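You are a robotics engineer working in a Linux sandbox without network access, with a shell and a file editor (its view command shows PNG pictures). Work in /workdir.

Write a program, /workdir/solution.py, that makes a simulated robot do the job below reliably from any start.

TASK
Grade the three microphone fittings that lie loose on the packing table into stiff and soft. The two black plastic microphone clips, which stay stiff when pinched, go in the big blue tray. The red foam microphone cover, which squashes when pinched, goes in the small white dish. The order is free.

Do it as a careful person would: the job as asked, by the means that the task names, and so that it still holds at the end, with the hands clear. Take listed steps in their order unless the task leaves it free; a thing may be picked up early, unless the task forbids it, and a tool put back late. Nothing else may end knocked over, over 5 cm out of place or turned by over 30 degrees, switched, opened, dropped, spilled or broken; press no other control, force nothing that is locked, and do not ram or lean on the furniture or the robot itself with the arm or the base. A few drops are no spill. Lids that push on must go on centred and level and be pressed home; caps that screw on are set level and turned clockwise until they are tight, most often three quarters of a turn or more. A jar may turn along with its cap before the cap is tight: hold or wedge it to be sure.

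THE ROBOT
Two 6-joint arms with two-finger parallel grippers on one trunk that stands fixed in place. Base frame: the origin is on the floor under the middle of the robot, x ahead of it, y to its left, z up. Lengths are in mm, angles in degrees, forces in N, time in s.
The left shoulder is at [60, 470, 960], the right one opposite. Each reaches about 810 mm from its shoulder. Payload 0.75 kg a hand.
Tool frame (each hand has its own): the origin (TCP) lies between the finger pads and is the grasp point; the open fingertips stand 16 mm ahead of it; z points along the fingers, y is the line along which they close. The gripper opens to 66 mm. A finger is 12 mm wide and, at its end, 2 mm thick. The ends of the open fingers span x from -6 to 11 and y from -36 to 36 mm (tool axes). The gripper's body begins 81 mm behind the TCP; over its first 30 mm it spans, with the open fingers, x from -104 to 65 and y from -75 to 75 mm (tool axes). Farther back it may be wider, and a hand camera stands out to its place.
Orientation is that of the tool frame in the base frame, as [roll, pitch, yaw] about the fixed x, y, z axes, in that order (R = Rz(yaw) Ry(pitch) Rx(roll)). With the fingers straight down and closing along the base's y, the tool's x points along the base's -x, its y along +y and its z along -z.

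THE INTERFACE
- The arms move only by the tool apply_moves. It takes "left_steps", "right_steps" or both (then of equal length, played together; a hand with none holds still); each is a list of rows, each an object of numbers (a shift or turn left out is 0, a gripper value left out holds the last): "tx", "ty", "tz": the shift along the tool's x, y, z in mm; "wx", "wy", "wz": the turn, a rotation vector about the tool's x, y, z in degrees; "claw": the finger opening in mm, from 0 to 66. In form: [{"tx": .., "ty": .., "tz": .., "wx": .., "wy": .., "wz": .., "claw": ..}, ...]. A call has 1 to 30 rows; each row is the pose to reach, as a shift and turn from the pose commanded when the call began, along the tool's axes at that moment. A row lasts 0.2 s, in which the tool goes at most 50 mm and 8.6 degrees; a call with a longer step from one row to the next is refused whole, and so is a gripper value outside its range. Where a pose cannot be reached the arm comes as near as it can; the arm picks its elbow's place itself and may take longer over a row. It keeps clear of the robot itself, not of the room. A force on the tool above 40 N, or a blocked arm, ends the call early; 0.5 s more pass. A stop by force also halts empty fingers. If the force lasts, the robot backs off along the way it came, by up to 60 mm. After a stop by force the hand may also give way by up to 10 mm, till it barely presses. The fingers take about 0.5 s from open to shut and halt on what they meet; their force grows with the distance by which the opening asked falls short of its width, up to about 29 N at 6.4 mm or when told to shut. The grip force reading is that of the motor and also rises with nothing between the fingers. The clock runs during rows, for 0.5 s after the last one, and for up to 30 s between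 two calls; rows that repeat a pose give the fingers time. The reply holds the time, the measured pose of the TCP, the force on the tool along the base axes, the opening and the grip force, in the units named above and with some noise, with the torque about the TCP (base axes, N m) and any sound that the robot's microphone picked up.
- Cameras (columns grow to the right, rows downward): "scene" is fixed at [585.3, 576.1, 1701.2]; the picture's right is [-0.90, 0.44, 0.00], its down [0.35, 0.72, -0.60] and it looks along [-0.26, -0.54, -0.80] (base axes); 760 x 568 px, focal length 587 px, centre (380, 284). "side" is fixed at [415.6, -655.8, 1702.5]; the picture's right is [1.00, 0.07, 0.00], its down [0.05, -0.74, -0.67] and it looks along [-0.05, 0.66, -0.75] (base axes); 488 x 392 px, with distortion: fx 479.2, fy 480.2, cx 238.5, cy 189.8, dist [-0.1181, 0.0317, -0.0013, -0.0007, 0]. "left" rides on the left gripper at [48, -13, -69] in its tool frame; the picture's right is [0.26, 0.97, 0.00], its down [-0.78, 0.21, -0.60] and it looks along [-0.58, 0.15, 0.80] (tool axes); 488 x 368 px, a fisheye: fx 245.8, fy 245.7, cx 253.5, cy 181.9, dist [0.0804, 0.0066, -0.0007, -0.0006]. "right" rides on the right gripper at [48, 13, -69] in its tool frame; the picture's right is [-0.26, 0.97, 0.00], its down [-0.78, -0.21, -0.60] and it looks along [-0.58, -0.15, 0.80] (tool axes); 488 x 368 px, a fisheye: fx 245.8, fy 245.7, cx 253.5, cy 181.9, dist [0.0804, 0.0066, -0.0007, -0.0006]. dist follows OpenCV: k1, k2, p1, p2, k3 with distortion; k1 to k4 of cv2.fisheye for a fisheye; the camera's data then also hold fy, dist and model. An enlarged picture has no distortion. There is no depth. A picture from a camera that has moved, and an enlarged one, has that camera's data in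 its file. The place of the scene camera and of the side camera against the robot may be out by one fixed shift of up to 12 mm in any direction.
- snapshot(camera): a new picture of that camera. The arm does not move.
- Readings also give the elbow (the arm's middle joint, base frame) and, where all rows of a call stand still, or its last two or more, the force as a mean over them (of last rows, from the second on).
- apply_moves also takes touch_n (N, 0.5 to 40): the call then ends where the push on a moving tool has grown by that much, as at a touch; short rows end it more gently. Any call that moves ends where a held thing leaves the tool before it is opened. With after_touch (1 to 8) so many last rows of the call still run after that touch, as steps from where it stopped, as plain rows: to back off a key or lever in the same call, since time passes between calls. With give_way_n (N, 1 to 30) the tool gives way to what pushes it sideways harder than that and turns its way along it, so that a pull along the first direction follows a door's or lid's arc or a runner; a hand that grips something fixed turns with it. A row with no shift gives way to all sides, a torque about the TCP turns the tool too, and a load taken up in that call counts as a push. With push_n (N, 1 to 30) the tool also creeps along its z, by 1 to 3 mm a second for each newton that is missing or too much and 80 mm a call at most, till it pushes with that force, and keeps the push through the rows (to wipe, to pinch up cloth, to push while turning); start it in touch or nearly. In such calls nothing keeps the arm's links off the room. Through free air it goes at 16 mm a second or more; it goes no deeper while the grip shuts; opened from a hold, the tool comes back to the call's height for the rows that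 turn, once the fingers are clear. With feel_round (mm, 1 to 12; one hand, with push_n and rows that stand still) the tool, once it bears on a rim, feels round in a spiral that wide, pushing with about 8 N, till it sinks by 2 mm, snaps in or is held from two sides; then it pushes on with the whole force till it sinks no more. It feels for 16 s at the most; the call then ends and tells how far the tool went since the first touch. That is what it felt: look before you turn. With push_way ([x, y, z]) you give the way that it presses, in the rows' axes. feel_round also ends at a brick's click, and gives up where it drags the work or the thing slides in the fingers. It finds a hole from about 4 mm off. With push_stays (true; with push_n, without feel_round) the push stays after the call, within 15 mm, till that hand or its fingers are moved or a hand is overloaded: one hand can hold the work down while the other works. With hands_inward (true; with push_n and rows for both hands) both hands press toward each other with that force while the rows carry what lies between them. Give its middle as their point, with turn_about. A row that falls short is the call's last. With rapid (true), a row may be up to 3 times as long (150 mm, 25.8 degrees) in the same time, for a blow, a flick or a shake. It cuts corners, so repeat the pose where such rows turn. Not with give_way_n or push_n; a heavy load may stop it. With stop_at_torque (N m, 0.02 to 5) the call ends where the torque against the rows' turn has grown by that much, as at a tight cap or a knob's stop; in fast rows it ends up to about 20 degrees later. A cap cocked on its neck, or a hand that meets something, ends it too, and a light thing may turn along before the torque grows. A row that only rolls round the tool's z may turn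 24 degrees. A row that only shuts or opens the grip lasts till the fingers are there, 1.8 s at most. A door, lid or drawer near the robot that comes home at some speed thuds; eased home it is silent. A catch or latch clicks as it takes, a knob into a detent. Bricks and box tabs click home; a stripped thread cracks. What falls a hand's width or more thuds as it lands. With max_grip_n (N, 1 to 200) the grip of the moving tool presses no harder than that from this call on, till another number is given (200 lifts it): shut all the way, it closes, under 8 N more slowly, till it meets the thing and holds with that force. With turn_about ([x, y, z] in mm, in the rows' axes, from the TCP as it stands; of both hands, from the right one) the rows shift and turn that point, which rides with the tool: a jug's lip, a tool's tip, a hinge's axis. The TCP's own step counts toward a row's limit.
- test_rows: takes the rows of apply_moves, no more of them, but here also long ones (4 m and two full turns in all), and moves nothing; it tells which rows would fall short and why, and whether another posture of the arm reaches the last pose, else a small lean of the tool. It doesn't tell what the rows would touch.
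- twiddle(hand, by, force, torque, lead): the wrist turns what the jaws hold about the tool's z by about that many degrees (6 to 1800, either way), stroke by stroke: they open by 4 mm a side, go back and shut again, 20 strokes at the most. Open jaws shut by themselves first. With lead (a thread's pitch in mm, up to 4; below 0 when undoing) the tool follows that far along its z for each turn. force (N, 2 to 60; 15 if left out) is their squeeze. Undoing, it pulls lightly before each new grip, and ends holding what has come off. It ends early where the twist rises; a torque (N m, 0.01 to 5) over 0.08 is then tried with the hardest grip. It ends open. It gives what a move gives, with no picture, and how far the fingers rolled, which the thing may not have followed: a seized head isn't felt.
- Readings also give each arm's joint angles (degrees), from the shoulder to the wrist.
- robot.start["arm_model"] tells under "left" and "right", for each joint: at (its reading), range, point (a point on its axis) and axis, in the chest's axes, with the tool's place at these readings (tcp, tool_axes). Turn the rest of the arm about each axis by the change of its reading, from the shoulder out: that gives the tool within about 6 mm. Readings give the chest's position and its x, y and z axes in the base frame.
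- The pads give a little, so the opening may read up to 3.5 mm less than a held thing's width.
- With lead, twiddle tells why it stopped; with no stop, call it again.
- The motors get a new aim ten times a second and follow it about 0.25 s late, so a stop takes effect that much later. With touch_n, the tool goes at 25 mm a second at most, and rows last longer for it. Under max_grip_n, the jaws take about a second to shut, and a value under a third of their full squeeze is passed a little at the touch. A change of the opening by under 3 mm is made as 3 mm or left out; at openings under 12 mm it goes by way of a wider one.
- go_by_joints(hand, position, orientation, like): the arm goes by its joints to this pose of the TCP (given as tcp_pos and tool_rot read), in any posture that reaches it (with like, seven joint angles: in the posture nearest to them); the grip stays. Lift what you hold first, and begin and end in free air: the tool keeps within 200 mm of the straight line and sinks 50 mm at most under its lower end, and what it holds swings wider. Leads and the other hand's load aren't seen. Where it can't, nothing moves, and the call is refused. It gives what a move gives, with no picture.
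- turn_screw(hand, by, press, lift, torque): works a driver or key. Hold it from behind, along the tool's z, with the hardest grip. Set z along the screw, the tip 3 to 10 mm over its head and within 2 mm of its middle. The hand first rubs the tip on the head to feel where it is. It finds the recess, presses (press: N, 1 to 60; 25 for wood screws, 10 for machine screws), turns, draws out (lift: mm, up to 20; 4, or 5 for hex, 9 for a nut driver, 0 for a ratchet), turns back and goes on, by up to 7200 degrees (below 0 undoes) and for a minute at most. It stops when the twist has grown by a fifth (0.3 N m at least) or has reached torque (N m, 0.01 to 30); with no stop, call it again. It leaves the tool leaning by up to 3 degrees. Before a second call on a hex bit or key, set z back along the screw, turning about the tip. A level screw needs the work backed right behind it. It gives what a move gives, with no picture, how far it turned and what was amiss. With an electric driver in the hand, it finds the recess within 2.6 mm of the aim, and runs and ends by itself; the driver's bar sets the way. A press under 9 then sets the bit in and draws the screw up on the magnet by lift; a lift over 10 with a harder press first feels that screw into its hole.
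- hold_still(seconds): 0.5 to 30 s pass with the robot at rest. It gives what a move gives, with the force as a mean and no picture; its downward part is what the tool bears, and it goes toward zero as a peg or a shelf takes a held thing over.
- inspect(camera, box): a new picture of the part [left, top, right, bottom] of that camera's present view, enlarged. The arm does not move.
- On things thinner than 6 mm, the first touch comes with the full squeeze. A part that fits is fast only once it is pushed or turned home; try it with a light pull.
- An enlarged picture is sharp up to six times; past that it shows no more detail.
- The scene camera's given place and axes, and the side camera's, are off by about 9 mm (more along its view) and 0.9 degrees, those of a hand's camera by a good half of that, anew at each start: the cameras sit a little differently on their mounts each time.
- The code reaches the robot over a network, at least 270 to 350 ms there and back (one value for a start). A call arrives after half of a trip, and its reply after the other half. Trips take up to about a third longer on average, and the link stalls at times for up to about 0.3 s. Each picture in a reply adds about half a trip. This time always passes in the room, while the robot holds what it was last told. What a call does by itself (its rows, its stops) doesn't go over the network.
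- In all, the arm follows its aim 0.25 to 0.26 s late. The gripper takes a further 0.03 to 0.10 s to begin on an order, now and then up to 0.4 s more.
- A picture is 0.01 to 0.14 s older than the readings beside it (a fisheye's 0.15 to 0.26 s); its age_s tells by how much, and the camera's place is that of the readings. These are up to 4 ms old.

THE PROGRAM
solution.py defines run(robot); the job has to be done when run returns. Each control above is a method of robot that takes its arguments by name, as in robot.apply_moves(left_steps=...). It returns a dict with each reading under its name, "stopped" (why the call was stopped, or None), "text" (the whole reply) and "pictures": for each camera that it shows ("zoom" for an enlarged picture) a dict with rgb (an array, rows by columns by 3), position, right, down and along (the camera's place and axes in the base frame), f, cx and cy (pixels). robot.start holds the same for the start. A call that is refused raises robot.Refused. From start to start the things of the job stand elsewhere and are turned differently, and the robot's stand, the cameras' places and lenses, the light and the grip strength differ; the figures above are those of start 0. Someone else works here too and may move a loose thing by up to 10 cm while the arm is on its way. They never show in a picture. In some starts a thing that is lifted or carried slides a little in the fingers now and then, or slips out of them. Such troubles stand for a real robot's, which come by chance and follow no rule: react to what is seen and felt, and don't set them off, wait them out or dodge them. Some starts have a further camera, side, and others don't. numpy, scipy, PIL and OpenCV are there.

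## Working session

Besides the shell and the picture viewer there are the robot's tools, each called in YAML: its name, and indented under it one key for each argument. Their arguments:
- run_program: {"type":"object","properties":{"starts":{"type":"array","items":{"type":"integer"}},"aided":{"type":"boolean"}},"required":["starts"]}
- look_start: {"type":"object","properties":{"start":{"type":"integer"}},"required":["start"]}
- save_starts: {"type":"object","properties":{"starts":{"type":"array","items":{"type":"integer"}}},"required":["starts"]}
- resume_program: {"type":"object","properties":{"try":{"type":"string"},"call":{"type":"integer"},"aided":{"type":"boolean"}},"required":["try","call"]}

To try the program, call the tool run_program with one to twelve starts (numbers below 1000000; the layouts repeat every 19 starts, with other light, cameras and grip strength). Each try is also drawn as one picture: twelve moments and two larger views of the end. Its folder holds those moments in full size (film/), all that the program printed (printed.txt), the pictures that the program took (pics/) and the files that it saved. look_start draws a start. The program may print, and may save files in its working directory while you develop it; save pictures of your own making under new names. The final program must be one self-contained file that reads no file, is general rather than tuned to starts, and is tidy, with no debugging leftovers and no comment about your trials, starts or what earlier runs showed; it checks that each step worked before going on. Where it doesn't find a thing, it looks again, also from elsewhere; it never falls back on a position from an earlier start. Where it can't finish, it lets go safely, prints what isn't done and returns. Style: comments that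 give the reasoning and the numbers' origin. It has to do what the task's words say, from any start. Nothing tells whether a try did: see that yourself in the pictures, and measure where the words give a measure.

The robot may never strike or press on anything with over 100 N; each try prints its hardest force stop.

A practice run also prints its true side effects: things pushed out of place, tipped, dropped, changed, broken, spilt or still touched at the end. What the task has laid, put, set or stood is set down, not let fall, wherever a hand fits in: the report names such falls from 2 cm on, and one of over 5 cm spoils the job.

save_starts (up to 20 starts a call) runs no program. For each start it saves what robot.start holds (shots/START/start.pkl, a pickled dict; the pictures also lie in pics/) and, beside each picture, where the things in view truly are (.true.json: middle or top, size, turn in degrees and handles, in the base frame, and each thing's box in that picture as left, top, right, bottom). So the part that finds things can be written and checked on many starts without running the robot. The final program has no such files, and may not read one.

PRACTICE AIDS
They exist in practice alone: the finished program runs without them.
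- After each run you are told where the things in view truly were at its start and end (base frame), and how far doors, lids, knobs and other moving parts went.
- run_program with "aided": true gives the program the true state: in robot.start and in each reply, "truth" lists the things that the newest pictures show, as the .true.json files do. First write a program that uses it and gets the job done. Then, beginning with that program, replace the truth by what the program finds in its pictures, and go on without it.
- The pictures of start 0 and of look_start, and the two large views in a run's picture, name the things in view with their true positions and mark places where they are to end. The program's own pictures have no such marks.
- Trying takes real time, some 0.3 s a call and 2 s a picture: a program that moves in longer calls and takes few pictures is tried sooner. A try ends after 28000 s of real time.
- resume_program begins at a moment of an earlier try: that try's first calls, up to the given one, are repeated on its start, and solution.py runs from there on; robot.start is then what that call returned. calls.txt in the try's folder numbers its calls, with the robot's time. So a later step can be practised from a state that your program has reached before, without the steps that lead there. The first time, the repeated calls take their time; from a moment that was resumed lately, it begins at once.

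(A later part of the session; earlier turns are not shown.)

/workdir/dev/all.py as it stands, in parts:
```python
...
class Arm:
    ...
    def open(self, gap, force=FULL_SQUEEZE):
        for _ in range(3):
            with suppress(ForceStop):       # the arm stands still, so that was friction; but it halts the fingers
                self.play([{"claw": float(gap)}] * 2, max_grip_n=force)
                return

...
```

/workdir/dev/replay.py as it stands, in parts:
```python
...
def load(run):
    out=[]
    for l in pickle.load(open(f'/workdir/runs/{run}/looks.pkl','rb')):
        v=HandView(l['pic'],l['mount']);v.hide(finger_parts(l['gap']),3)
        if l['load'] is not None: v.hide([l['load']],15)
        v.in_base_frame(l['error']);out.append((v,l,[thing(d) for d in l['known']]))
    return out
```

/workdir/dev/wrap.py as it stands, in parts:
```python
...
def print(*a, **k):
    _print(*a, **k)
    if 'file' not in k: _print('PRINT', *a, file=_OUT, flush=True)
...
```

run_program:
  starts: [969143,557794,32426,883171,490252,815666,991189,263167,682517,685738,990267,777868]
  aided: false

```text
start 969143: the program ran to its end; ended at 177 s after 93 calls; force stops 0; side effects: none; picture: runs/029_start969143/film.png
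truly, at the start (base frame, mm): microphone clip middle [328.0, 127.0, 878.0], turned -12.0 degrees; outgoing mail tray top [470.0, -160.0, 863.0], turned 90.0 degrees; microphone clip middle [571.0, 115.0, 878.0], turned 90.0 degrees; foam windscreen middle [420.0, 170.0, 895.0]; pick dish top [420.0, 310.0, 863.0], turned 90.0 degrees; pick dish middle [420.0, 310.0, 867.0], turned 90.0 degrees; outgoing mail tray middle [470.0, -160.0, 885.0], turned 90.0 degrees; postal scale power key middle [657.0, 190.0, 893.0], slid to -0.0 (shut 0.0, open 3.0); rubber stamp middle [415.0, -380.0, 896.0], turned -90.0 degrees; postal scale tare key middle [657.0, 30.0, 893.0], slid to -0.0 (shut 0.0, open 3.0)
truly, at the end (base frame, mm): microphone clip middle [492.0, -65.0, 881.0], turned 17.0 degrees; outgoing mail tray top [470.0, -160.0, 863.0], turned 90.0 degrees; microphone clip middle [417.0, -83.0, 881.0], turned 27.0 degrees; foam windscreen middle [426.0, 308.0, 898.0]; pick dish top [420.0, 310.0, 863.0], turned 90.0 degrees; rubber stamp middle [415.0, -480.0, 896.0], turned -90.0 degrees; rubber stamp middle [415.0, -380.0, 896.0], turned -90.0 degrees; print transfer middle [385.0, 650.0, 860.0], its own corners [[335.0, 715.0, 860.0], [335.0, 585.0, 860.0], [435.0, 585.0, 860.0], [435.0, 715.0, 860.0]], 100% lying open; sealer timer knob middle [556.0, 578.0, 885.0], turned to 0.0 degrees (shut 0.0, open 270.0); pick dish middle [420.0, 310.0, 867.0], turned 90.0 degrees; ink pad middle [585.0, -410.0, 868.0], turned -90.0 degrees; outgoing mail tray middle [470.0, -160.0, 885.0], turned 90.0 degrees; sealer arm middle [714.0, 560.0, 992.0], turned to -0.0 degrees (shut 0.0, open 22.0)
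truly, parts that move: postal scale power key slides from 0 (shut) to 3 (open) mm: -0 at the start, -0 to -0 on the way, -0 at the end; postal scale tare key slides from 0 (shut) to 3 (open) mm: -0 at the start, -0 to -0 on the way, -0 at the end; sealer timer knob turns from 0 (shut) to 270 (open) degrees: 0 at the start, 0 to 0 on the way, 0 at the end; sealer arm turns from 0 (shut) to 22 (open) degrees: -0 at the start, -0 to -0 on the way, -0 at the end; postage print key slides from 0 (shut) to 3 (open) mm: -0 at the start, -0 to -0 on the way, -0 at the end; scale pan slides from 0 (shut) to 10 (open) mm: 0.6 at the start, 0.6 to 0.6 on the way, 0.6 at the end
The foam cover, 60 mm wide, pinches to 6 mm: soft.
The clip, 34 mm wide, pinches to 33 mm: stiff.
The clip, 34 mm wide, pinches to 33 mm: stiff.
Done: 1 of 1 foam cover(s) in the white dish.
Done: 2 of 2 clip(s) in the blue tray.

start 557794: the program ran to its end; ended at 180 s after 93 calls; force stops 0; side effects: none; picture: runs/029_start557794/film.png
truly, at the start (base frame, mm): microphone clip middle [442.0, 98.0, 878.0], turned -73.0 degrees; outgoing mail tray top [520.0, -160.0, 863.0], turned 90.0 degrees; microphone clip middle [574.0, 46.0, 878.0], turned 3.0 degrees; foam windscreen middle [470.0, 170.0, 895.0]; pick dish top [470.0, 310.0, 863.0], turned 90.0 degrees; pick dish middle [470.0, 310.0, 867.0], turned 90.0 degrees; outgoing mail tray middle [520.0, -160.0, 885.0], turned 90.0 degrees; rubber stamp middle [465.0, -380.0, 896.0], turned -90.0 degrees; postal scale power key middle [707.0, 190.0, 893.0], slid to -0.0 (shut 0.0, open 3.0)
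truly, at the end (base frame, mm): microphone clip middle [480.0, -95.0, 881.0], turned -147.0 degrees; outgoing mail tray top [520.0, -160.0, 863.0], turned 90.0 degrees; microphone clip middle [527.0, -62.0, 881.0], turned 20.0 degrees; foam windscreen middle [477.0, 310.0, 898.0]; pick dish top [470.0, 310.0, 863.0], turned 90.0 degrees; rubber stamp middle [465.0, -480.0, 896.0], turned -90.0 degrees; rubber stamp middle [465.0, -380.0, 896.0], turned -90.0 degrees; print transfer middle [435.0, 650.0, 860.0], its own corners [[385.0, 715.0, 860.0], [385.0, 585.0, 860.0], [485.0, 585.0, 860.0], [485.0, 715.0, 860.0]], 100% lying open; pick dish middle [470.0, 310.0, 867.0], turned 90.0 degrees; sealer timer knob middle [606.0, 578.0, 885.0], turned to 0.0 degrees (shut 0.0, open 270.0); ink pad middle [635.0, -410.0, 868.0], turned -90.0 degrees; outgoing mail tray middle [520.0, -160.0, 885.0], turned 90.0 degrees
truly, parts that move: postal scale power key slides from 0 (shut) to 3 (open) mm: -0 at the start, -0 to -0 on the way, -0 at the end; postal scale tare key slides from 0 (shut) to 3 (open) mm: -0 at the start, -0 to -0 on the way, -0 at the end; postage print key slides from 0 (shut) to 3 (open) mm: -0 at the start, -0 to -0 on the way, -0 at the end; sealer arm turns from 0 (shut) to 22 (open) degrees: -0 at the start, -0 to -0 on the way, -0 at the end; sealer timer knob turns from 0 (shut) to 270 (open) degrees: 0 at the start, 0 to 0 on the way, 0 at the end; scale pan slides from 0 (shut) to 10 (open) mm: 0.6 at the start, 0.6 to 0.6 on the way, 0.6 at the end
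The foam cover, 60 mm wide, pinches to 9 mm: soft.
The clip, 34 mm wide, pinches to 33 mm: stiff.
The clip, 34 mm wide, pinches to 33 mm: stiff.
Done: 1 of 1 foam cover(s) in the white dish.
Done: 2 of 2 clip(s) in the blue tray.

start 32426: the program ran to its end; ended at 172 s after 86 calls; force stops 0; side effects: none; picture: runs/029_start32426/film.png
truly, at the start (base frame, mm): microphone clip middle [414.0, 137.0, 878.0], turned -95.0 degrees; outgoing mail tray top [470.0, -110.0, 863.0], turned 90.0 degrees; microphone clip middle [505.0, 168.0, 878.0], turned -49.0 degrees; foam windscreen middle [420.0, 220.0, 895.0]; pick dish top [420.0, 360.0, 863.0], turned 90.0 degrees; pick dish middle [420.0, 360.0, 867.0], turned 90.0 degrees; outgoing mail tray middle [470.0, -110.0, 885.0], turned 90.0 degrees; rubber stamp middle [415.0, -330.0, 896.0], turned -90.0 degrees; postal scale power key middle [657.0, 240.0, 893.0], slid to -0.0 (shut 0.0, open 3.0); postal scale tare key middle [657.0, 80.0, 893.0], slid to -0.0 (shut 0.0, open 3.0); rubber stamp middle [415.0, -430.0, 896.0], turned -90.0 degrees
truly, at the end (base frame, mm): microphone clip middle [477.0, -22.0, 881.0], turned -177.0 degrees; outgoing mail tray top [470.0, -110.0, 863.0], turned 90.0 degrees; microphone clip middle [428.0, -41.0, 881.0], turned -148.0 degrees; foam windscreen middle [428.0, 360.0, 898.0]; pick dish top [420.0, 360.0, 863.0], turned 90.0 degrees; rubber stamp middle [415.0, -430.0, 896.0], turned -90.0 degrees; rubber stamp middle [415.0, -330.0, 896.0], turned -90.0 degrees; pick dish middle [420.0, 360.0, 867.0], turned 90.0 degrees; print transfer middle [385.0, 700.0, 860.0], its own corners [[335.0, 765.0, 860.0], [335.0, 635.0, 860.0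], [435.0, 635.0, 860.0], [435.0, 765.0, 860.0]], 100% lying open; sealer timer knob middle [556.0, 628.0, 885.0], turned to 0.0 degrees (shut 0.0, open 270.0); ink pad middle [585.0, -360.0, 868.0], turned -90.0 degrees; sealer arm middle [714.0, 610.0, 992.0], turned to -0.0 degrees (shut 0.0, open 22.0)
truly, parts that move: postal scale power key slides from 0 (shut) to 3 (open) mm: -0 at the start, -0 to -0 on the way, -0 at the end; postal scale tare key slides from 0 (shut) to 3 (open) mm: -0 at the start, -0 to -0 on the way, -0 at the end; sealer timer knob turns from 0 (shut) to 270 (open) degrees: 0 at the start, 0 to 0 on the way, 0 at the end; sealer arm turns from 0 (shut) to 22 (open) degrees: -0 at the start, -0 to -0 on the way, -0 at the end; postage print key slides from 0 (shut) to 3 (open) mm: -0 at the start, -0 to -0 on the way, -0 at the end; scale pan slides from 0 (shut) to 10 (open) mm: 0.6 at the start, 0.6 to 0.6 on the way, 0.6 at the end
The foam cover, 60 mm wide, pinches to 8 mm: soft.
The clip, 34 mm wide, pinches to 33 mm: stiff.
The clip, 34 mm wide, pinches to 33 mm: stiff.
Done: 1 of 1 foam cover(s) in the white dish.
Done: 2 of 2 clip(s) in the blue tray.

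start 883171: the program ran to its end; ended at 169 s after 87 calls; force stops 0; side effects: none; picture: runs/029_start883171/film.png
truly, at the start (base frame, mm): microphone clip middle [486.0, 74.0, 878.0], turned -131.0 degrees; outgoing mail tray top [470.0, -160.0, 863.0], turned 90.0 degrees; microphone clip middle [564.0, 174.0, 878.0], turned -85.0 degrees; foam windscreen middle [420.0, 170.0, 895.0]; pick dish top [420.0, 310.0, 863.0], turned 90.0 degrees; outgoing mail tray middle [470.0, -160.0, 885.0], turned 90.0 degrees; pick dish middle [420.0, 310.0, 867.0], turned 90.0 degrees; postal scale power key middle [657.0, 190.0, 893.0], slid to -0.0 (shut 0.0, open 3.0); rubber stamp middle [415.0, -380.0, 896.0], turned -90.0 degrees; postal scale tare key middle [657.0, 30.0, 893.0], slid to -0.0 (shut 0.0, open 3.0)
truly, at the end (base frame, mm): microphone clip middle [493.0, -87.0, 881.0], turned -163.0 degrees; outgoing mail tray top [470.0, -159.0, 863.0], turned 90.0 degrees; microphone clip middle [432.0, -96.0, 881.0], turned -150.0 degrees; foam windscreen middle [424.0, 312.0, 898.0]; pick dish top [420.0, 310.0, 863.0], turned 90.0 degrees; rubber stamp middle [415.0, -380.0, 896.0], turned -90.0 degrees; rubber stamp middle [415.0, -480.0, 896.0], turned -90.0 degrees; print transfer middle [385.0, 650.0, 860.0], its own corners [[335.0, 715.0, 860.0], [335.0, 585.0, 860.0], [435.0, 585.0, 860.0], [435.0, 715.0, 860.0]], 100% lying open; sealer timer knob middle [556.0, 578.0, 885.0], turned to 0.0 degrees (shut 0.0, open 270.0); pick dish middle [420.0, 310.0, 867.0], turned 90.0 degrees; ink pad middle [585.0, -410.0, 868.0], turned -90.0 degrees; outgoing mail tray middle [470.0, -159.0, 885.0], turned 90.0 degrees;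 sealer arm middle [714.0, 560.0, 992.0], turned to -0.0 degrees (shut 0.0, open 22.0)
truly, parts that move: postal scale power key slides from 0 (shut) to 3 (open) mm: -0 at the start, -0 to -0 on the way, -0 at the end; postal scale tare key slides from 0 (shut) to 3 (open) mm: -0 at the start, -0 to -0 on the way, -0 at the end; sealer timer knob turns from 0 (shut) to 270 (open) degrees: 0 at the start, 0 to 0 on the way, 0 at the end; sealer arm turns from 0 (shut) to 22 (open) degrees: -0 at the start, -0 to -0 on the way, -0 at the end; postage print key slides from 0 (shut) to 3 (open) mm: -0 at the start, -0 to -0 on the way, -0 at the end; scale pan slides from 0 (shut) to 10 (open) mm: 0.6 at the start, 0.6 to 0.6 on the way, 0.6 at the end
The foam cover, 60 mm wide, pinches to 6 mm: soft.
The clip, 34 mm wide, pinches to 33 mm: stiff.
The clip, 34 mm wide, pinches to 33 mm: stiff.
Done: 1 of 1 foam cover(s) in the white dish.
Done: 2 of 2 clip(s) in the blue tray.

start 490252: the program ran to its end; ended at 168 s after 92 calls; force stops 0; side effects: none; picture: runs/029_start490252/film.png
truly, at the start (base frame, mm): microphone clip middle [312.0, 139.0, 878.0], turned -62.0 degrees; outgoing mail tray top [470.0, -110.0, 863.0], turned 90.0 degrees; microphone clip middle [483.0, 233.0, 878.0], turned 171.0 degrees; foam windscreen middle [420.0, 220.0, 895.0]; pick dish top [420.0, 360.0, 863.0], turned 90.0 degrees; pick dish middle [420.0, 360.0, 867.0], turned 90.0 degrees; rubber stamp middle [415.0, -430.0, 896.0], turned -90.0 degrees; rubber stamp middle [415.0, -330.0, 896.0], turned -90.0 degrees; postal scale power key middle [657.0, 240.0, 893.0], slid to -0.0 (shut 0.0, open 3.0); ink pad middle [585.0, -360.0, 868.0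], turned -90.0 degrees; postal scale tare key middle [657.0, 80.0, 893.0], slid to -0.0 (shut 0.0, open 3.0)
truly, at the end (base frame, mm): microphone clip middle [484.0, -35.0, 881.0], turned -174.0 degrees; outgoing mail tray top [470.0, -110.0, 863.0], turned 90.0 degrees; microphone clip middle [427.0, -32.0, 881.0], turned -142.0 degrees; foam windscreen middle [427.0, 364.0, 898.0]; pick dish top [420.0, 360.0, 863.0], turned 90.0 degrees; rubber stamp middle [415.0, -430.0, 896.0], turned -90.0 degrees; rubber stamp middle [415.0, -330.0, 896.0], turned -90.0 degrees; print transfer middle [385.0, 700.0, 860.0], its own corners [[335.0, 765.0, 860.0], [335.0, 635.0, 860.0], [435.0, 635.0, 860.0], [435.0, 765.0, 860.0]], 100% lying open; pick dish middle [420.0, 360.0, 867.0], turned 90.0 degrees; sealer timer knob middle [556.0, 628.0, 885.0], turned to 0.0 degrees (shut 0.0, open 270.0); ink pad middle [585.0, -360.0, 868.0], turned -90.0 degrees; sealer arm middle [714.0, 610.0, 992.0], turned to -0.0 degrees (shut 0.0, open 22.0)
truly, parts that move: postal scale power key slides from 0 (shut) to 3 (open) mm: -0 at the start, -0 to -0 on the way, -0 at the end; postal scale tare key slides from 0 (shut) to 3 (open) mm: -0 at the start, -0 to -0 on the way, -0 at the end; sealer timer knob turns from 0 (shut) to 270 (open) degrees: 0 at the start, 0 to 0 on the way, 0 at the end; sealer arm turns from 0 (shut) to 22 (open) degrees: -0 at the start, -0 to -0 on the way, -0 at the end; postage print key slides from 0 (shut) to 3 (open) mm: -0 at the start, -0 to -0 on the way, -0 at the end; scale pan slides from 0 (shut) to 10 (open) mm: 0.6 at the start, 0.6 to 0.6 on the way, 0.6 at the end
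The foam cover, 60 mm wide, pinches to 6 mm: soft.
The clip, 34 mm wide, pinches to 33 mm: stiff.
The clip, 34 mm wide, pinches to 33 mm: stiff.
Done: 1 of 1 foam cover(s) in the white dish.
Done: 2 of 2 clip(s) in the blue tray.

start 815666: the program ran to its end; ended at 207 s after 113 calls; force stops 0; side effects: none; picture: runs/029_start815666/film.png
truly, at the start (base frame, mm): microphone clip middle [368.0, 43.0, 878.0], turned 28.0 degrees; outgoing mail tray top [470.0, -160.0, 863.0], turned 90.0 degrees; microphone clip middle [500.0, 41.0, 878.0], turned -50.0 degrees; foam windscreen middle [420.0, 170.0, 895.0]; pick dish top [420.0, 310.0, 863.0], turned 90.0 degrees; pick dish middle [420.0, 310.0, 867.0], turned 90.0 degrees; outgoing mail tray middle [470.0, -160.0, 885.0], turned 90.0 degrees; rubber stamp middle [415.0, -380.0, 896.0], turned -90.0 degrees; postal scale power key middle [657.0, 190.0, 893.0], slid to -0.0 (shut 0.0, open 3.0); postal scale tare key middle [657.0, 30.0, 893.0], slid to -0.0 (shut 0.0, open 3.0)
truly, at the end (base frame, mm): microphone clip middle [421.0, -74.0, 881.0], turned 33.0 degrees; outgoing mail tray top [469.0, -159.0, 863.0], turned 90.0 degrees; microphone clip middle [508.0, -91.0, 881.0], turned -159.0 degrees; foam windscreen middle [423.0, 312.0, 898.0]; pick dish top [420.0, 310.0, 863.0], turned 90.0 degrees; rubber stamp middle [415.0, -480.0, 896.0], turned -90.0 degrees; rubber stamp middle [415.0, -380.0, 896.0], turned -90.0 degrees; print transfer middle [385.0, 650.0, 860.0], its own corners [[335.0, 715.0, 860.0], [335.0, 585.0, 860.0], [435.0, 585.0, 860.0], [435.0, 715.0, 860.0]], 100% lying open; sealer timer knob middle [556.0, 578.0, 885.0], turned to 0.0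 degrees (shut 0.0, open 270.0); pick dish middle [420.0, 310.0, 867.0], turned 90.0 degrees; ink pad middle [585.0, -410.0, 868.0], turned -90.0 degrees; outgoing mail tray middle [469.0, -159.0, 885.0], turned 90.0 degrees; sealer arm middle [714.0, 560.0, 992.0], turned to -0.0 degrees (shut 0.0, open 22.0)
truly, parts that move: postal scale power key slides from 0 (shut) to 3 (open) mm: -0 at the start, -0 to -0 on the way, -0 at the end; postal scale tare key slides from 0 (shut) to 3 (open) mm: -0 at the start, -0 to -0 on the way, -0 at the end; sealer timer knob turns from 0 (shut) to 270 (open) degrees: 0 at the start, 0 to 0 on the way, 0 at the end; sealer arm turns from 0 (shut) to 22 (open) degrees: -0 at the start, -0 to -0 on the way, -0 at the end; postage print key slides from 0 (shut) to 3 (open) mm: -0 at the start, -0 to -0 on the way, -0 at the end; scale pan slides from 0 (shut) to 10 (open) mm: 0.6 at the start, 0.6 to 0.6 on the way, 0.6 at the end
The foam cover, 60 mm wide, pinches to 7 mm: soft.
The clip, 34 mm wide, pinches to 34 mm: stiff.
Trying again, as the clip is no longer where it was.
The clip, 34 mm wide, pinches to 33 mm: stiff.
Done: 1 of 1 foam cover(s) in the white dish.
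Done: 2 of 2 clip(s) in the blue tray.

start 991189: the program ran to its end; ended at 194 s after 105 calls; force stops 0; side effects: none; picture: runs/029_start991189/film.png
truly, at the start (base frame, mm): microphone clip middle [445.0, 77.0, 878.0], turned -62.0 degrees; outgoing mail tray top [470.0, -110.0, 863.0], turned 90.0 degrees; microphone clip middle [536.0, 82.0, 878.0], turned -108.0 degrees; foam windscreen middle [420.0, 220.0, 895.0]; pick dish top [420.0, 360.0, 863.0], turned 90.0 degrees; pick dish middle [420.0, 360.0, 867.0], turned 90.0 degrees; outgoing mail tray middle [470.0, -110.0, 885.0], turned 90.0 degrees; postal scale power key middle [657.0, 240.0, 893.0], slid to -0.0 (shut 0.0, open 3.0); rubber stamp middle [415.0, -330.0, 896.0], turned -90.0 degrees; postal scale tare key middle [657.0, 80.0, 893.0], slid to -0.0 (shut 0.0, open 3.0)
truly, at the end (base frame, mm): microphone clip middle [427.0, -33.0, 881.0], turned -141.0 degrees; outgoing mail tray top [470.0, -110.0, 863.0], turned 90.0 degrees; microphone clip middle [483.0, -23.0, 881.0], turned -175.0 degrees; foam windscreen middle [423.0, 358.0, 898.0]; pick dish top [420.0, 360.0, 863.0], turned 90.0 degrees; rubber stamp middle [415.0, -430.0, 896.0], turned -90.0 degrees; rubber stamp middle [415.0, -330.0, 896.0], turned -90.0 degrees; pick dish middle [420.0, 360.0, 867.0], turned 90.0 degrees; print transfer middle [385.0, 700.0, 860.0], its own corners [[335.0, 765.0, 860.0], [335.0, 635.0, 860.0], [435.0, 635.0, 860.0], [435.0, 765.0, 860.0]], 100% lying open; sealer timer knob middle [556.0, 628.0, 885.0], turned to 0.0 degrees (shut 0.0, open 270.0); ink pad middle [585.0, -360.0, 868.0], turned -90.0 degrees; sealer arm middle [714.0, 610.0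, 992.0], turned to -0.0 degrees (shut 0.0, open 22.0)
truly, parts that move: postal scale power key slides from 0 (shut) to 3 (open) mm: -0 at the start, -0 to -0 on the way, -0 at the end; postal scale tare key slides from 0 (shut) to 3 (open) mm: -0 at the start, -0 to -0 on the way, -0 at the end; sealer timer knob turns from 0 (shut) to 270 (open) degrees: 0 at the start, 0 to 0 on the way, 0 at the end; sealer arm turns from 0 (shut) to 22 (open) degrees: -0 at the start, -0 to -0 on the way, -0 at the end; postage print key slides from 0 (shut) to 3 (open) mm: -0 at the start, -0 to -0 on the way, -0 at the end; scale pan slides from 0 (shut) to 10 (open) mm: 0.6 at the start, 0.6 to 0.6 on the way, 0.6 at the end
The foam cover, 60 mm wide, pinches to 6 mm: soft.
The clip, 34 mm wide, pinches to 33 mm: stiff.
The clip, 34 mm wide, pinches to 34 mm: stiff.
Trying again, as the left hand was stopped in row 1 (left hand): the held thing left the tool; the commanded pose is now the measured one.
The clip, 34 mm wide, pinches to 35 mm: stiff.
Done: 1 of 1 foam cover(s) in the white dish.
Done: 2 of 2 clip(s) in the blue tray.

start 263167: the program ran to its end; ended at 185 s after 93 calls; force stops 0; side effects: none; picture: runs/029_start263167/film.png
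truly, at the start (base frame, mm): microphone clip middle [405.0, 120.0, 878.0], turned 95.0 degrees; outgoing mail tray top [470.0, -110.0, 863.0], turned 90.0 degrees; microphone clip middle [592.0, 154.0, 878.0], turned 172.0 degrees; foam windscreen middle [420.0, 220.0, 895.0]; pick dish top [420.0, 360.0, 863.0], turned 90.0 degrees; outgoing mail tray middle [470.0, -110.0, 885.0], turned 90.0 degrees; pick dish middle [420.0, 360.0, 867.0], turned 90.0 degrees; rubber stamp middle [415.0, -330.0, 896.0], turned -90.0 degrees; postal scale tare key middle [657.0, 80.0, 893.0], slid to -0.0 (shut 0.0, open 3.0); postal scale power key middle [657.0, 240.0, 893.0], slid to -0.0 (shut 0.0, open 3.0)
truly, at the end (base frame, mm): microphone clip middle [413.0, -25.0, 881.0], turned 35.0 degrees; outgoing mail tray top [470.0, -110.0, 863.0], turned 90.0 degrees; microphone clip middle [494.0, -37.0, 881.0], turned -165.0 degrees; foam windscreen middle [423.0, 359.0, 898.0]; pick dish top [420.0, 360.0, 863.0], turned 90.0 degrees; rubber stamp middle [415.0, -430.0, 896.0], turned -90.0 degrees; rubber stamp middle [415.0, -330.0, 896.0], turned -90.0 degrees; print transfer middle [385.0, 700.0, 860.0], its own corners [[335.0, 765.0, 860.0], [335.0, 635.0, 860.0], [435.0, 635.0, 860.0], [435.0, 765.0, 860.0]], 100% lying open; pick dish middle [420.0, 360.0, 867.0], turned 90.0 degrees; sealer timer knob middle [556.0, 628.0, 885.0], turned to 0.0 degrees (shut 0.0, open 270.0); ink pad middle [585.0, -360.0, 868.0], turned -90.0 degrees; sealer arm middle [714.0, 610.0, 992.0], turned to -0.0 degrees (shut 0.0, open 22.0)
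truly, parts that move: postal scale tare key slides from 0 (shut) to 3 (open) mm: -0 at the start, -0 to -0 on the way, -0 at the end; postal scale power key slides from 0 (shut) to 3 (open) mm: -0 at the start, -0 to -0 on the way, -0 at the end; sealer arm turns from 0 (shut) to 22 (open) degrees: -0 at the start, -0 to -0 on the way, -0 at the end; postage print key slides from 0 (shut) to 3 (open) mm: -0 at the start, -0 to -0 on the way, -0 at the end; sealer timer knob turns from 0 (shut) to 270 (open) degrees: 0 at the start, 0 to 0 on the way, 0 at the end; scale pan slides from 0 (shut) to 10 (open) mm: 0.6 at the start, 0.6 to 0.6 on the way, 0.6 at the end
The foam cover, 60 mm wide, pinches to 9 mm: soft.
The clip, 34 mm wide, pinches to 34 mm: stiff.
The clip, 34 mm wide, pinches to 33 mm: stiff.
Done: 1 of 1 foam cover(s) in the white dish.
Done: 2 of 2 clip(s) in the blue tray.

start 682517: the program ran to its end; ended at 169 s after 87 calls; force stops 0; side effects: none; picture: runs/029_start682517/film.png
truly, at the start (base frame, mm): microphone clip middle [380.0, 104.0, 878.0], turned -134.0 degrees; outgoing mail tray top [470.0, -110.0, 863.0], turned 90.0 degrees; microphone clip middle [576.0, 242.0, 878.0], turned -45.0 degrees; foam windscreen middle [420.0, 220.0, 895.0]; pick dish top [420.0, 360.0, 863.0], turned 90.0 degrees; pick dish middle [420.0, 360.0, 867.0], turned 90.0 degrees; outgoing mail tray middle [470.0, -110.0, 885.0], turned 90.0 degrees; postal scale power key middle [657.0, 240.0, 893.0], slid to -0.0 (shut 0.0, open 3.0); rubber stamp middle [415.0, -330.0, 896.0], turned -90.0 degrees; postal scale tare key middle [657.0, 80.0, 893.0], slid to -0.0 (shut 0.0, open 3.0)
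truly, at the end (base frame, mm): microphone clip middle [426.0, -32.0, 881.0], turned -140.0 degrees; outgoing mail tray top [470.0, -110.0, 863.0], turned 90.0 degrees; microphone clip middle [491.0, -22.0, 881.0], turned -172.0 degrees; foam windscreen middle [422.0, 363.0, 898.0]; pick dish top [420.0, 360.0, 863.0], turned 90.0 degrees; rubber stamp middle [415.0, -430.0, 896.0], turned -90.0 degrees; rubber stamp middle [415.0, -330.0, 896.0], turned -90.0 degrees; pick dish middle [420.0, 360.0, 867.0], turned 90.0 degrees; print transfer middle [385.0, 700.0, 860.0], its own corners [[335.0, 765.0, 860.0], [335.0, 635.0, 860.0], [435.0, 635.0, 860.0], [435.0, 765.0, 860.0]], 100% lying open; sealer timer knob middle [556.0, 628.0, 885.0], turned to 0.0 degrees (shut 0.0, open 270.0); ink pad middle [585.0, -360.0, 868.0], turned -90.0 degrees; sealer arm middle [714.0, 610.0, 992.0], turned to -0.0 degrees (shut 0.0, open 22.0)
truly, parts that move: postal scale power key slides from 0 (shut) to 3 (open) mm: -0 at the start, -0 to -0 on the way, -0 at the end; postal scale tare key slides from 0 (shut) to 3 (open) mm: -0 at the start, -0 to -0 on the way, -0 at the end; sealer timer knob turns from 0 (shut) to 270 (open) degrees: 0 at the start, 0 to 0 on the way, 0 at the end; sealer arm turns from 0 (shut) to 22 (open) degrees: -0 at the start, -0 to -0 on the way, -0 at the end; postage print key slides from 0 (shut) to 3 (open) mm: -0 at the start, -0 to -0 on the way, -0 at the end; scale pan slides from 0 (shut) to 10 (open) mm: 0.6 at the start, 0.6 to 0.6 on the way, 0.6 at the end
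The foam cover, 60 mm wide, pinches to 8 mm: soft.
The clip, 34 mm wide, pinches to 33 mm: stiff.
The clip, 34 mm wide, pinches to 33 mm: stiff.
Done: 1 of 1 foam cover(s) in the white dish.
Done: 2 of 2 clip(s) in the blue tray.

start 685738: the program ran to its end; ended at 193 s after 97 calls; force stops 0; side effects: none; picture: runs/029_start685738/film.png
truly, at the start (base frame, mm): microphone clip middle [315.0, -12.0, 878.0], turned -34.0 degrees; outgoing mail tray top [470.0, -160.0, 863.0], turned 90.0 degrees; microphone clip middle [567.0, 96.0, 878.0], turned -44.0 degrees; foam windscreen middle [420.0, 170.0, 895.0]; pick dish top [420.0, 310.0, 863.0], turned 90.0 degrees; pick dish middle [420.0, 310.0, 867.0], turned 90.0 degrees; outgoing mail tray middle [470.0, -160.0, 885.0], turned 90.0 degrees; rubber stamp middle [415.0, -380.0, 896.0], turned -90.0 degrees; postal scale power key middle [657.0, 190.0, 893.0], slid to -0.0 (shut 0.0, open 3.0); postal scale tare key middle [657.0, 30.0, 893.0], slid to -0.0 (shut 0.0, open 3.0)
truly, at the end (base frame, mm): microphone clip middle [470.0, -127.0, 881.0], turned -131.0 degrees; outgoing mail tray top [470.0, -160.0, 863.0], turned 90.0 degrees; microphone clip middle [421.0, -78.0, 881.0], turned -177.0 degrees; foam windscreen middle [425.0, 311.0, 898.0]; pick dish top [420.0, 310.0, 863.0], turned 90.0 degrees; rubber stamp middle [415.0, -480.0, 896.0], turned -90.0 degrees; rubber stamp middle [415.0, -380.0, 896.0], turned -90.0 degrees; print transfer middle [385.0, 650.0, 860.0], its own corners [[335.0, 715.0, 860.0], [335.0, 585.0, 860.0], [435.0, 585.0, 860.0], [435.0, 715.0, 860.0]], 100% lying open; sealer timer knob middle [556.0, 578.0, 885.0], turned to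 0.0 degrees (shut 0.0, open 270.0); pick dish middle [420.0, 310.0, 867.0], turned 90.0 degrees; ink pad middle [585.0, -410.0, 868.0], turned -90.0 degrees; outgoing mail tray middle [470.0, -160.0, 885.0], turned 90.0 degrees; sealer arm middle [714.0, 560.0, 992.0], turned to -0.0 degrees (shut 0.0, open 22.0)
truly, parts that move: postal scale power key slides from 0 (shut) to 3 (open) mm: -0 at the start, -0 to -0 on the way, -0 at the end; postal scale tare key slides from 0 (shut) to 3 (open) mm: -0 at the start, -0 to -0 on the way, -0 at the end; sealer timer knob turns from 0 (shut) to 270 (open) degrees: 0 at the start, 0 to 0 on the way, 0 at the end; sealer arm turns from 0 (shut) to 22 (open) degrees: -0 at the start, -0 to -0 on the way, -0 at the end; postage print key slides from 0 (shut) to 3 (open) mm: -0 at the start, -0 to -0 on the way, -0 at the end; scale pan slides from 0 (shut) to 10 (open) mm: 0.6 at the start, 0.6 to 0.6 on the way, 0.6 at the end
The foam cover, 60 mm wide, pinches to 8 mm: soft.
The clip, 34 mm wide, pinches to 33 mm: stiff.
The clip, 34 mm wide, pinches to 34 mm: stiff.
Done: 1 of 1 foam cover(s) in the white dish.
Done: 2 of 2 clip(s) in the blue tray.

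start 990267: the program ran to its end; ended at 175 s after 91 calls; force stops 0; side effects: none; picture: runs/029_start990267/film.png
truly, at the start (base frame, mm): microphone clip middle [355.0, 101.0, 878.0], turned 40.0 degrees; outgoing mail tray top [520.0, -110.0, 863.0], turned 90.0 degrees; microphone clip middle [584.0, 157.0, 878.0], turned -97.0 degrees; foam windscreen middle [470.0, 220.0, 895.0]; pick dish top [470.0, 360.0, 863.0], turned 90.0 degrees; outgoing mail tray middle [520.0, -110.0, 885.0], turned 90.0 degrees; pick dish middle [470.0, 360.0, 867.0], turned 90.0 degrees; rubber stamp middle [465.0, -330.0, 896.0], turned -90.0 degrees
truly, at the end (base frame, mm): microphone clip middle [537.0, -15.0, 881.0], turned 27.0 degrees; outgoing mail tray top [520.0, -110.0, 863.0], turned 90.0 degrees; microphone clip middle [484.0, -44.0, 881.0], turned -140.0 degrees; foam windscreen middle [471.0, 359.0, 898.0]; pick dish top [470.0, 360.0, 863.0], turned 90.0 degrees; rubber stamp middle [465.0, -430.0, 896.0], turned -90.0 degrees; rubber stamp middle [465.0, -330.0, 896.0], turned -90.0 degrees; print transfer middle [435.0, 700.0, 860.0], its own corners [[385.0, 765.0, 860.0], [385.0, 635.0, 860.0], [485.0, 635.0, 860.0], [485.0, 765.0, 860.0]], 100% lying open; pick dish middle [470.0, 360.0, 867.0], turned 90.0 degrees; sealer timer knob middle [606.0, 628.0, 885.0], turned to 0.0 degrees (shut 0.0, open 270.0); ink pad middle [635.0, -360.0, 868.0], turned -90.0 degrees
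truly, parts that move: sealer timer knob turns from 0 (shut) to 270 (open) degrees: 0 at the start, 0 to 0 on the way, 0 at the end; postal scale tare key slides from 0 (shut) to 3 (open) mm: -0 at the start, -0 to -0 on the way, -0 at the end; postal scale power key slides from 0 (shut) to 3 (open) mm: -0 at the start, -0 to -0 on the way, -0 at the end; postage print key slides from 0 (shut) to 3 (open) mm: -0 at the start, -0 to -0 on the way, -0 at the end; sealer arm turns from 0 (shut) to 22 (open) degrees: -0 at the start, -0 to -0 on the way, -0 at the end; scale pan slides from 0 (shut) to 10 (open) mm: 0.6 at the start, 0.6 to 0.6 on the way, 0.6 at the end
The foam cover, 60 mm wide, pinches to 7 mm: soft.
The clip, 34 mm wide, pinches to 33 mm: stiff.
The clip, 34 mm wide, pinches to 33 mm: stiff.
Done: 1 of 1 foam cover(s) in the white dish.
Done: 2 of 2 clip(s) in the blue tray.

start 777868: the program ran to its end; ended at 183 s after 100 calls; force stops 0; side effects: none; picture: runs/029_start777868/film.png
truly, at the start (base frame, mm): microphone clip middle [325.0, 88.0, 878.0], turned -135.0 degrees; outgoing mail tray top [470.0, -110.0, 863.0], turned 90.0 degrees; microphone clip middle [539.0, 244.0, 878.0], turned -70.0 degrees; foam windscreen middle [420.0, 220.0, 895.0]; pick dish top [420.0, 360.0, 863.0], turned 90.0 degrees; pick dish middle [420.0, 360.0, 867.0], turned 90.0 degrees; outgoing mail tray middle [470.0, -110.0, 885.0], turned 90.0 degrees; rubber stamp middle [415.0, -330.0, 896.0], turned -90.0 degrees; postal scale power key middle [657.0, 240.0, 893.0], slid to -0.0 (shut 0.0, open 3.0); postal scale tare key middle [657.0, 80.0, 893.0], slid to -0.0 (shut 0.0, open 3.0); rubber stamp middle [415.0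, -430.0, 896.0], turned -90.0 degrees
truly, at the end (base frame, mm): microphone clip middle [485.0, -22.0, 881.0], turned -173.0 degrees; outgoing mail tray top [470.0, -110.0, 863.0], turned 90.0 degrees; microphone clip middle [419.0, -15.0, 881.0], turned -139.0 degrees; foam windscreen middle [421.0, 359.0, 898.0]; pick dish top [420.0, 360.0, 863.0], turned 90.0 degrees; rubber stamp middle [415.0, -430.0, 896.0], turned -90.0 degrees; rubber stamp middle [415.0, -330.0, 896.0], turned -90.0 degrees; print transfer middle [385.0, 700.0, 860.0], its own corners [[335.0, 765.0, 860.0], [335.0, 635.0, 860.0], [435.0, 635.0, 860.0], [435.0, 765.0, 860.0]], 100% lying open; pick dish middle [420.0, 360.0, 867.0], turned 90.0 degrees; sealer timer knob middle [556.0, 628.0, 885.0], turned to 0.0 degrees (shut 0.0, open 270.0); ink pad middle [585.0, -360.0, 868.0], turned -90.0 degrees; sealer arm middle [714.0, 610.0, 992.0], turned to -0.0 degrees (shut 0.0, open 22.0)
truly, parts that move: postal scale power key slides from 0 (shut) to 3 (open) mm: -0 at the start, -0 to -0 on the way, -0 at the end; postal scale tare key slides from 0 (shut) to 3 (open) mm: -0 at the start, -0 to -0 on the way, -0 at the end; sealer timer knob turns from 0 (shut) to 270 (open) degrees: 0 at the start, 0 to 0 on the way, 0 at the end; sealer arm turns from 0 (shut) to 22 (open) degrees: -0 at the start, -0 to -0 on the way, -0 at the end; postage print key slides from 0 (shut) to 3 (open) mm: -0 at the start, -0 to -0 on the way, -0 at the end; scale pan slides from 0 (shut) to 10 (open) mm: 0.6 at the start, 0.6 to 0.6 on the way, 0.6 at the end
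The foam cover, 60 mm wide, pinches to 6 mm: soft.
The clip, 34 mm wide, pinches to 33 mm: stiff.
The clip, 34 mm wide, pinches to 33 mm: stiff.
Trying again, as the left hand was stopped in row 2 (left hand): the held thing left the tool; the commanded pose is now the measured one.
Done: 1 of 1 foam cover(s) in the white dish.
Done: 2 of 2 clip(s) in the blue tray.
```

```bash
cd /workdir/runs; ls 029_start777868 029_start777868/pics | head -60; tail -32 029_start777868/calls.txt | cut -c1-260
```

```text
029_start777868:
calls.txt
film
film.png
pics
printed.txt
solution.py

029_start777868/pics:
000_left.json
000_left.png
000_right.json
000_right.png
000_scene.json
000_scene.png
000_side.json
000_side.png
005_scene.json
005_scene.png
006_side.json
006_side.png
008_left.json
008_left.png
011_left.json
011_left.png
014_left.json
014_left.png
016_left.json
016_left.png
021_left.json
021_left.png
024_left.json
024_left.png
032_left.json
032_left.png
045_left.json
045_left.png
049_left.json
049_left.png
052_left.json
052_left.png
055_left.json
055_left.png
068_left.json
068_left.png
081_left.json
081_left.png
085_left.json
085_left.png
088_left.json
088_left.png
097_left.json
097_left.png
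107_left.json
107_left.png
120_left.json
120_left.png
124_left.json
124_left.png
69 129.9 s snapshot
70 133.5 s apply_moves
71 134.9 s apply_moves
72 136.6 s apply_moves
73 137.9 s apply_moves
74 141.8 s apply_moves
75 142.8 s apply_moves
76 143.1 s snapshot
77 145.2 s apply_moves
78 146.6 s apply_moves
79 148.7 s apply_moves
80 150.2 s apply_moves
81 151.5 s apply_moves
82 153.3 s apply_moves
83 154.4 s apply_moves
84 155.4 s apply_moves
85 155.7 s snapshot
86 157.6 s apply_moves
87 159.0 s apply_moves
88 160.2 s apply_moves
89 161.8 s apply_moves
90 164.1 s apply_moves
91 165.7 s apply_moves
92 166.9 s apply_moves
93 169.2 s apply_moves
94 170.6 s apply_moves
95 172.4 s apply_moves
96 172.7 s snapshot
97 175.6 s apply_moves
98 178.4 s apply_moves
99 178.8 s snapshot
100 182.4 s apply_moves
```

View /workdir/runs/029_start777868/film.png

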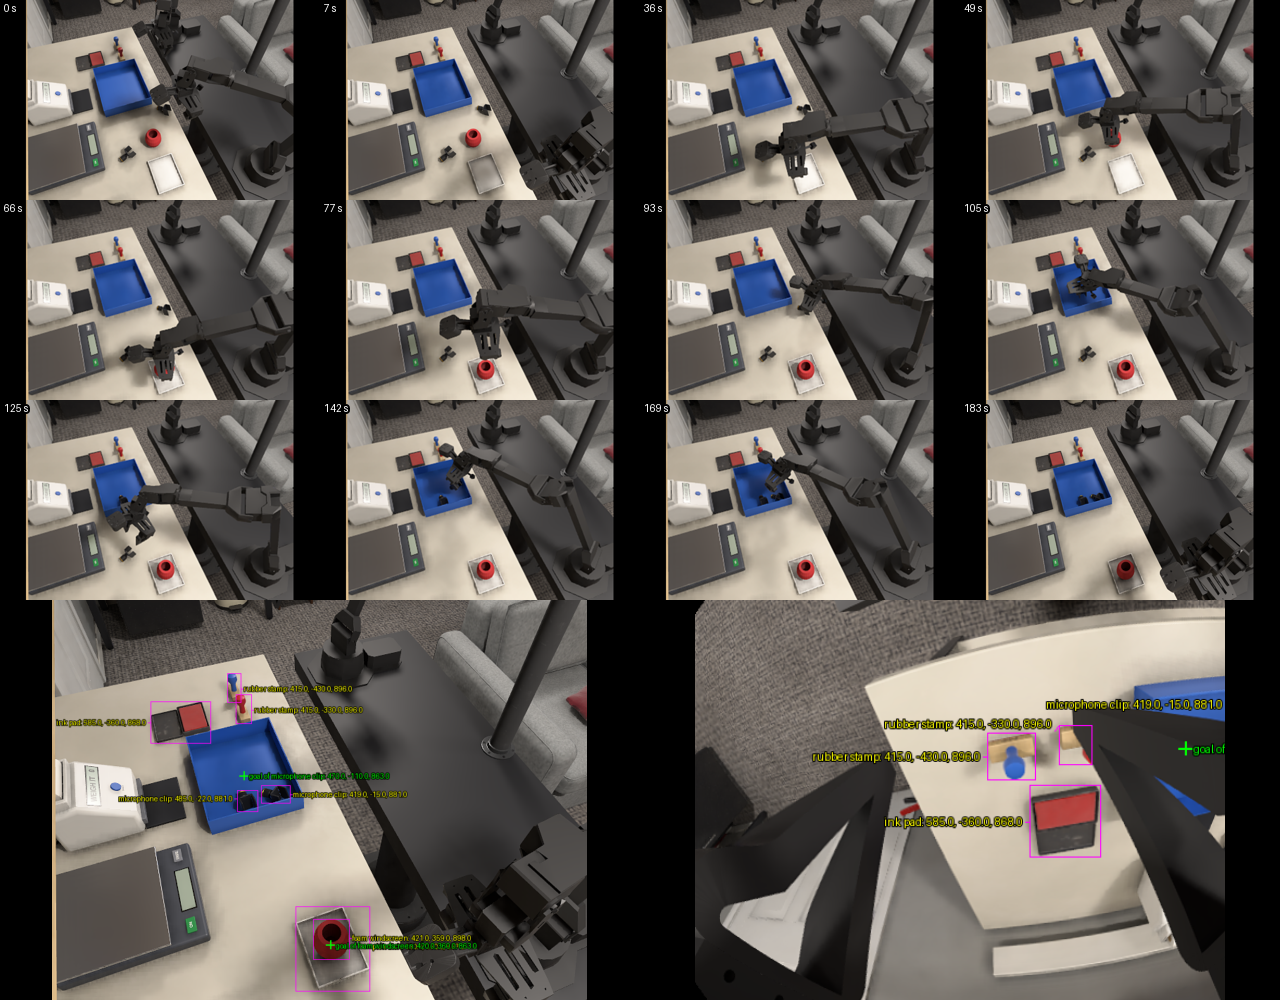

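```bash
cd /workdir/runs/029_start777868; ls pics/*left.png | tail -8; cat printed.txt; python3 - <<'E'
import glob,json
from PIL import Image, ImageDraw
fs=sorted(glob.glob('pics/*left.png'))[-6:]
W=Image.new('RGB',(488*3,368*2))
for i,f in enumerate(fs):
    im=Image.open(f).convert('RGB'); ImageDraw.Draw(im).text((5,5),f,fill='yellow'); W.paste(im,(488*(i%3),368*(i//3)))
    j=json.load(open(f[:-4]+'.json')); print(f,j.get('position'))
W.save('/tmp/a.png')
E
sed -n 55,70p calls.txt
```

```text
pics/068_left.png
pics/081_left.png
pics/085_left.png
pics/088_left.png
pics/097_left.png
pics/107_left.png
pics/120_left.png
pics/124_left.png
The foam cover, 60 mm wide, pinches to 6 mm: soft.
The clip, 34 mm wide, pinches to 33 mm: stiff.
The clip, 34 mm wide, pinches to 33 mm: stiff.
Trying again, as the left hand was stopped in row 2 (left hand): the held thing left the tool; the commanded pose is now the measured one.
Done: 1 of 1 foam cover(s) in the white dish.
Done: 2 of 2 clip(s) in the blue tray.
pics/085_left.png [446.3, 204.0, 1035.0]
pics/088_left.png [460.4, 205.7, 981.2]
pics/097_left.png [367.7, 28.4, 1021.8]
pics/107_left.png [372.5, 33.5, 1024.9]
pics/120_left.png [352.9, 109.6, 1124.1]
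pics/124_left.png [396.4, 372.0, 1185.8]
55 106.5 s apply_moves
56 108.5 s apply_moves
57 109.9 s apply_moves
58 111.5 s apply_moves
59 112.7 s apply_moves
60 114.6 s apply_moves
61 115.9 s apply_moves
62 118.3 s apply_moves
63 118.7 s snapshot
64 123.8 s apply_moves
65 124.8 s apply_moves
66 125.1 s snapshot
67 128.2 s apply_moves
68 129.6 s apply_moves
69 129.9 s snapshot
70 133.5 s apply_moves
```

View /tmp/a.png

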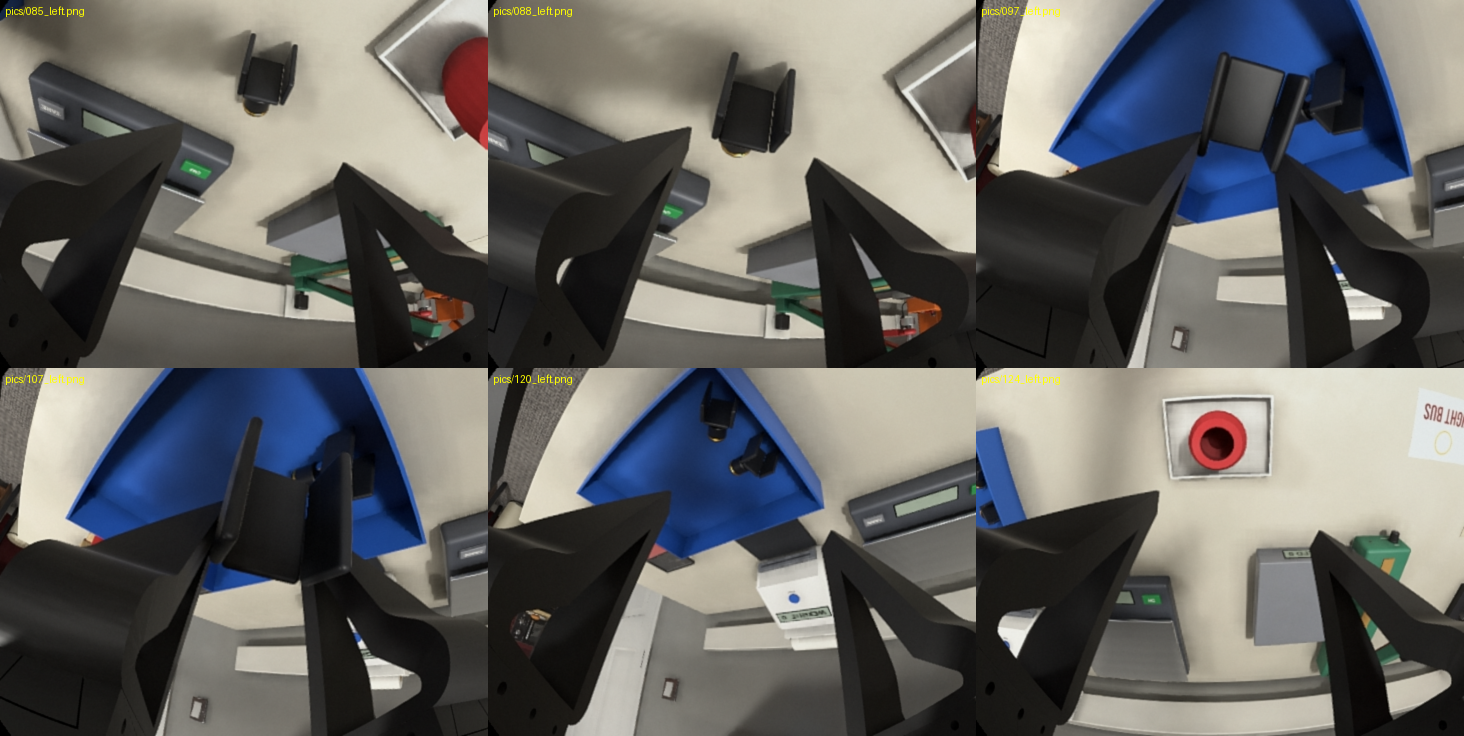

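```bash
cd /workdir/runs/029_start991189; cat printed.txt; python3 - <<'E'
import glob,json
from PIL import Image, ImageDraw
fs=sorted(glob.glob('pics/*left.png'))[-9:]
W=Image.new('RGB',(488*3,368*3))
for i,f in enumerate(fs):
    im=Image.open(f).convert('RGB'); ImageDraw.Draw(im).text((5,5),f,fill='yellow'); W.paste(im,(488*(i%3),368*(i//3)))
    j=json.load(open(f[:-4]+'.json')); print(f,j.get('position'))
W.save('/tmp/a.png')
E
cd ../029_start815666; python3 - <<'E'
import glob,json
from PIL import Image, ImageDraw
fs=sorted(glob.glob('pics/*left.png'))[-10:-1]
W=Image.new('RGB',(488*3,368*3))
for i,f in enumerate(fs):
    im=Image.open(f).convert('RGB'); ImageDraw.Draw(im).text((5,5),f,fill='yellow'); W.paste(im,(488*(i%3),368*(i//3)))
    j=json.load(open(f[:-4]+'.json')); print(f,j.get('position'))
W.save('/tmp/b.png')
E
```

```text
The foam cover, 60 mm wide, pinches to 6 mm: soft.
The clip, 34 mm wide, pinches to 33 mm: stiff.
The clip, 34 mm wide, pinches to 34 mm: stiff.
Trying again, as the left hand was stopped in row 1 (left hand): the held thing left the tool; the commanded pose is now the measured one.
The clip, 34 mm wide, pinches to 35 mm: stiff.
Done: 1 of 1 foam cover(s) in the white dish.
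Done: 2 of 2 clip(s) in the blue tray.
pics/076_left.png [369.6, 102.3, 1116.8]
pics/080_left.png [506.6, 141.0, 1028.3]
pics/083_left.png [501.8, 131.6, 968.3]
pics/096_left.png [361.8, 141.7, 1133.0]
pics/099_left.png [296.0, 84.1, 1028.4]
pics/104_left.png [322.8, 73.1, 982.5]
pics/112_left.png [362.1, 18.9, 1020.9]
pics/123_left.png [354.4, 93.4, 1124.9]
pics/127_left.png [388.5, 371.1, 1189.8]
pics/080_left.png [423.1, 36.0, 1022.3]
pics/084_left.png [448.6, -3.5, 984.7]
pics/096_left.png [373.1, 64.5, 1098.3]
pics/099_left.png [352.3, 60.2, 1023.2]
pics/104_left.png [321.0, 97.7, 1111.4]
pics/106_left.png [301.6, 134.1, 1013.1]
pics/111_left.png [314.5, 107.7, 961.8]
pics/124_left.png [361.0, -33.6, 1003.9]
pics/135_left.png [349.8, 65.3, 1110.4]
```

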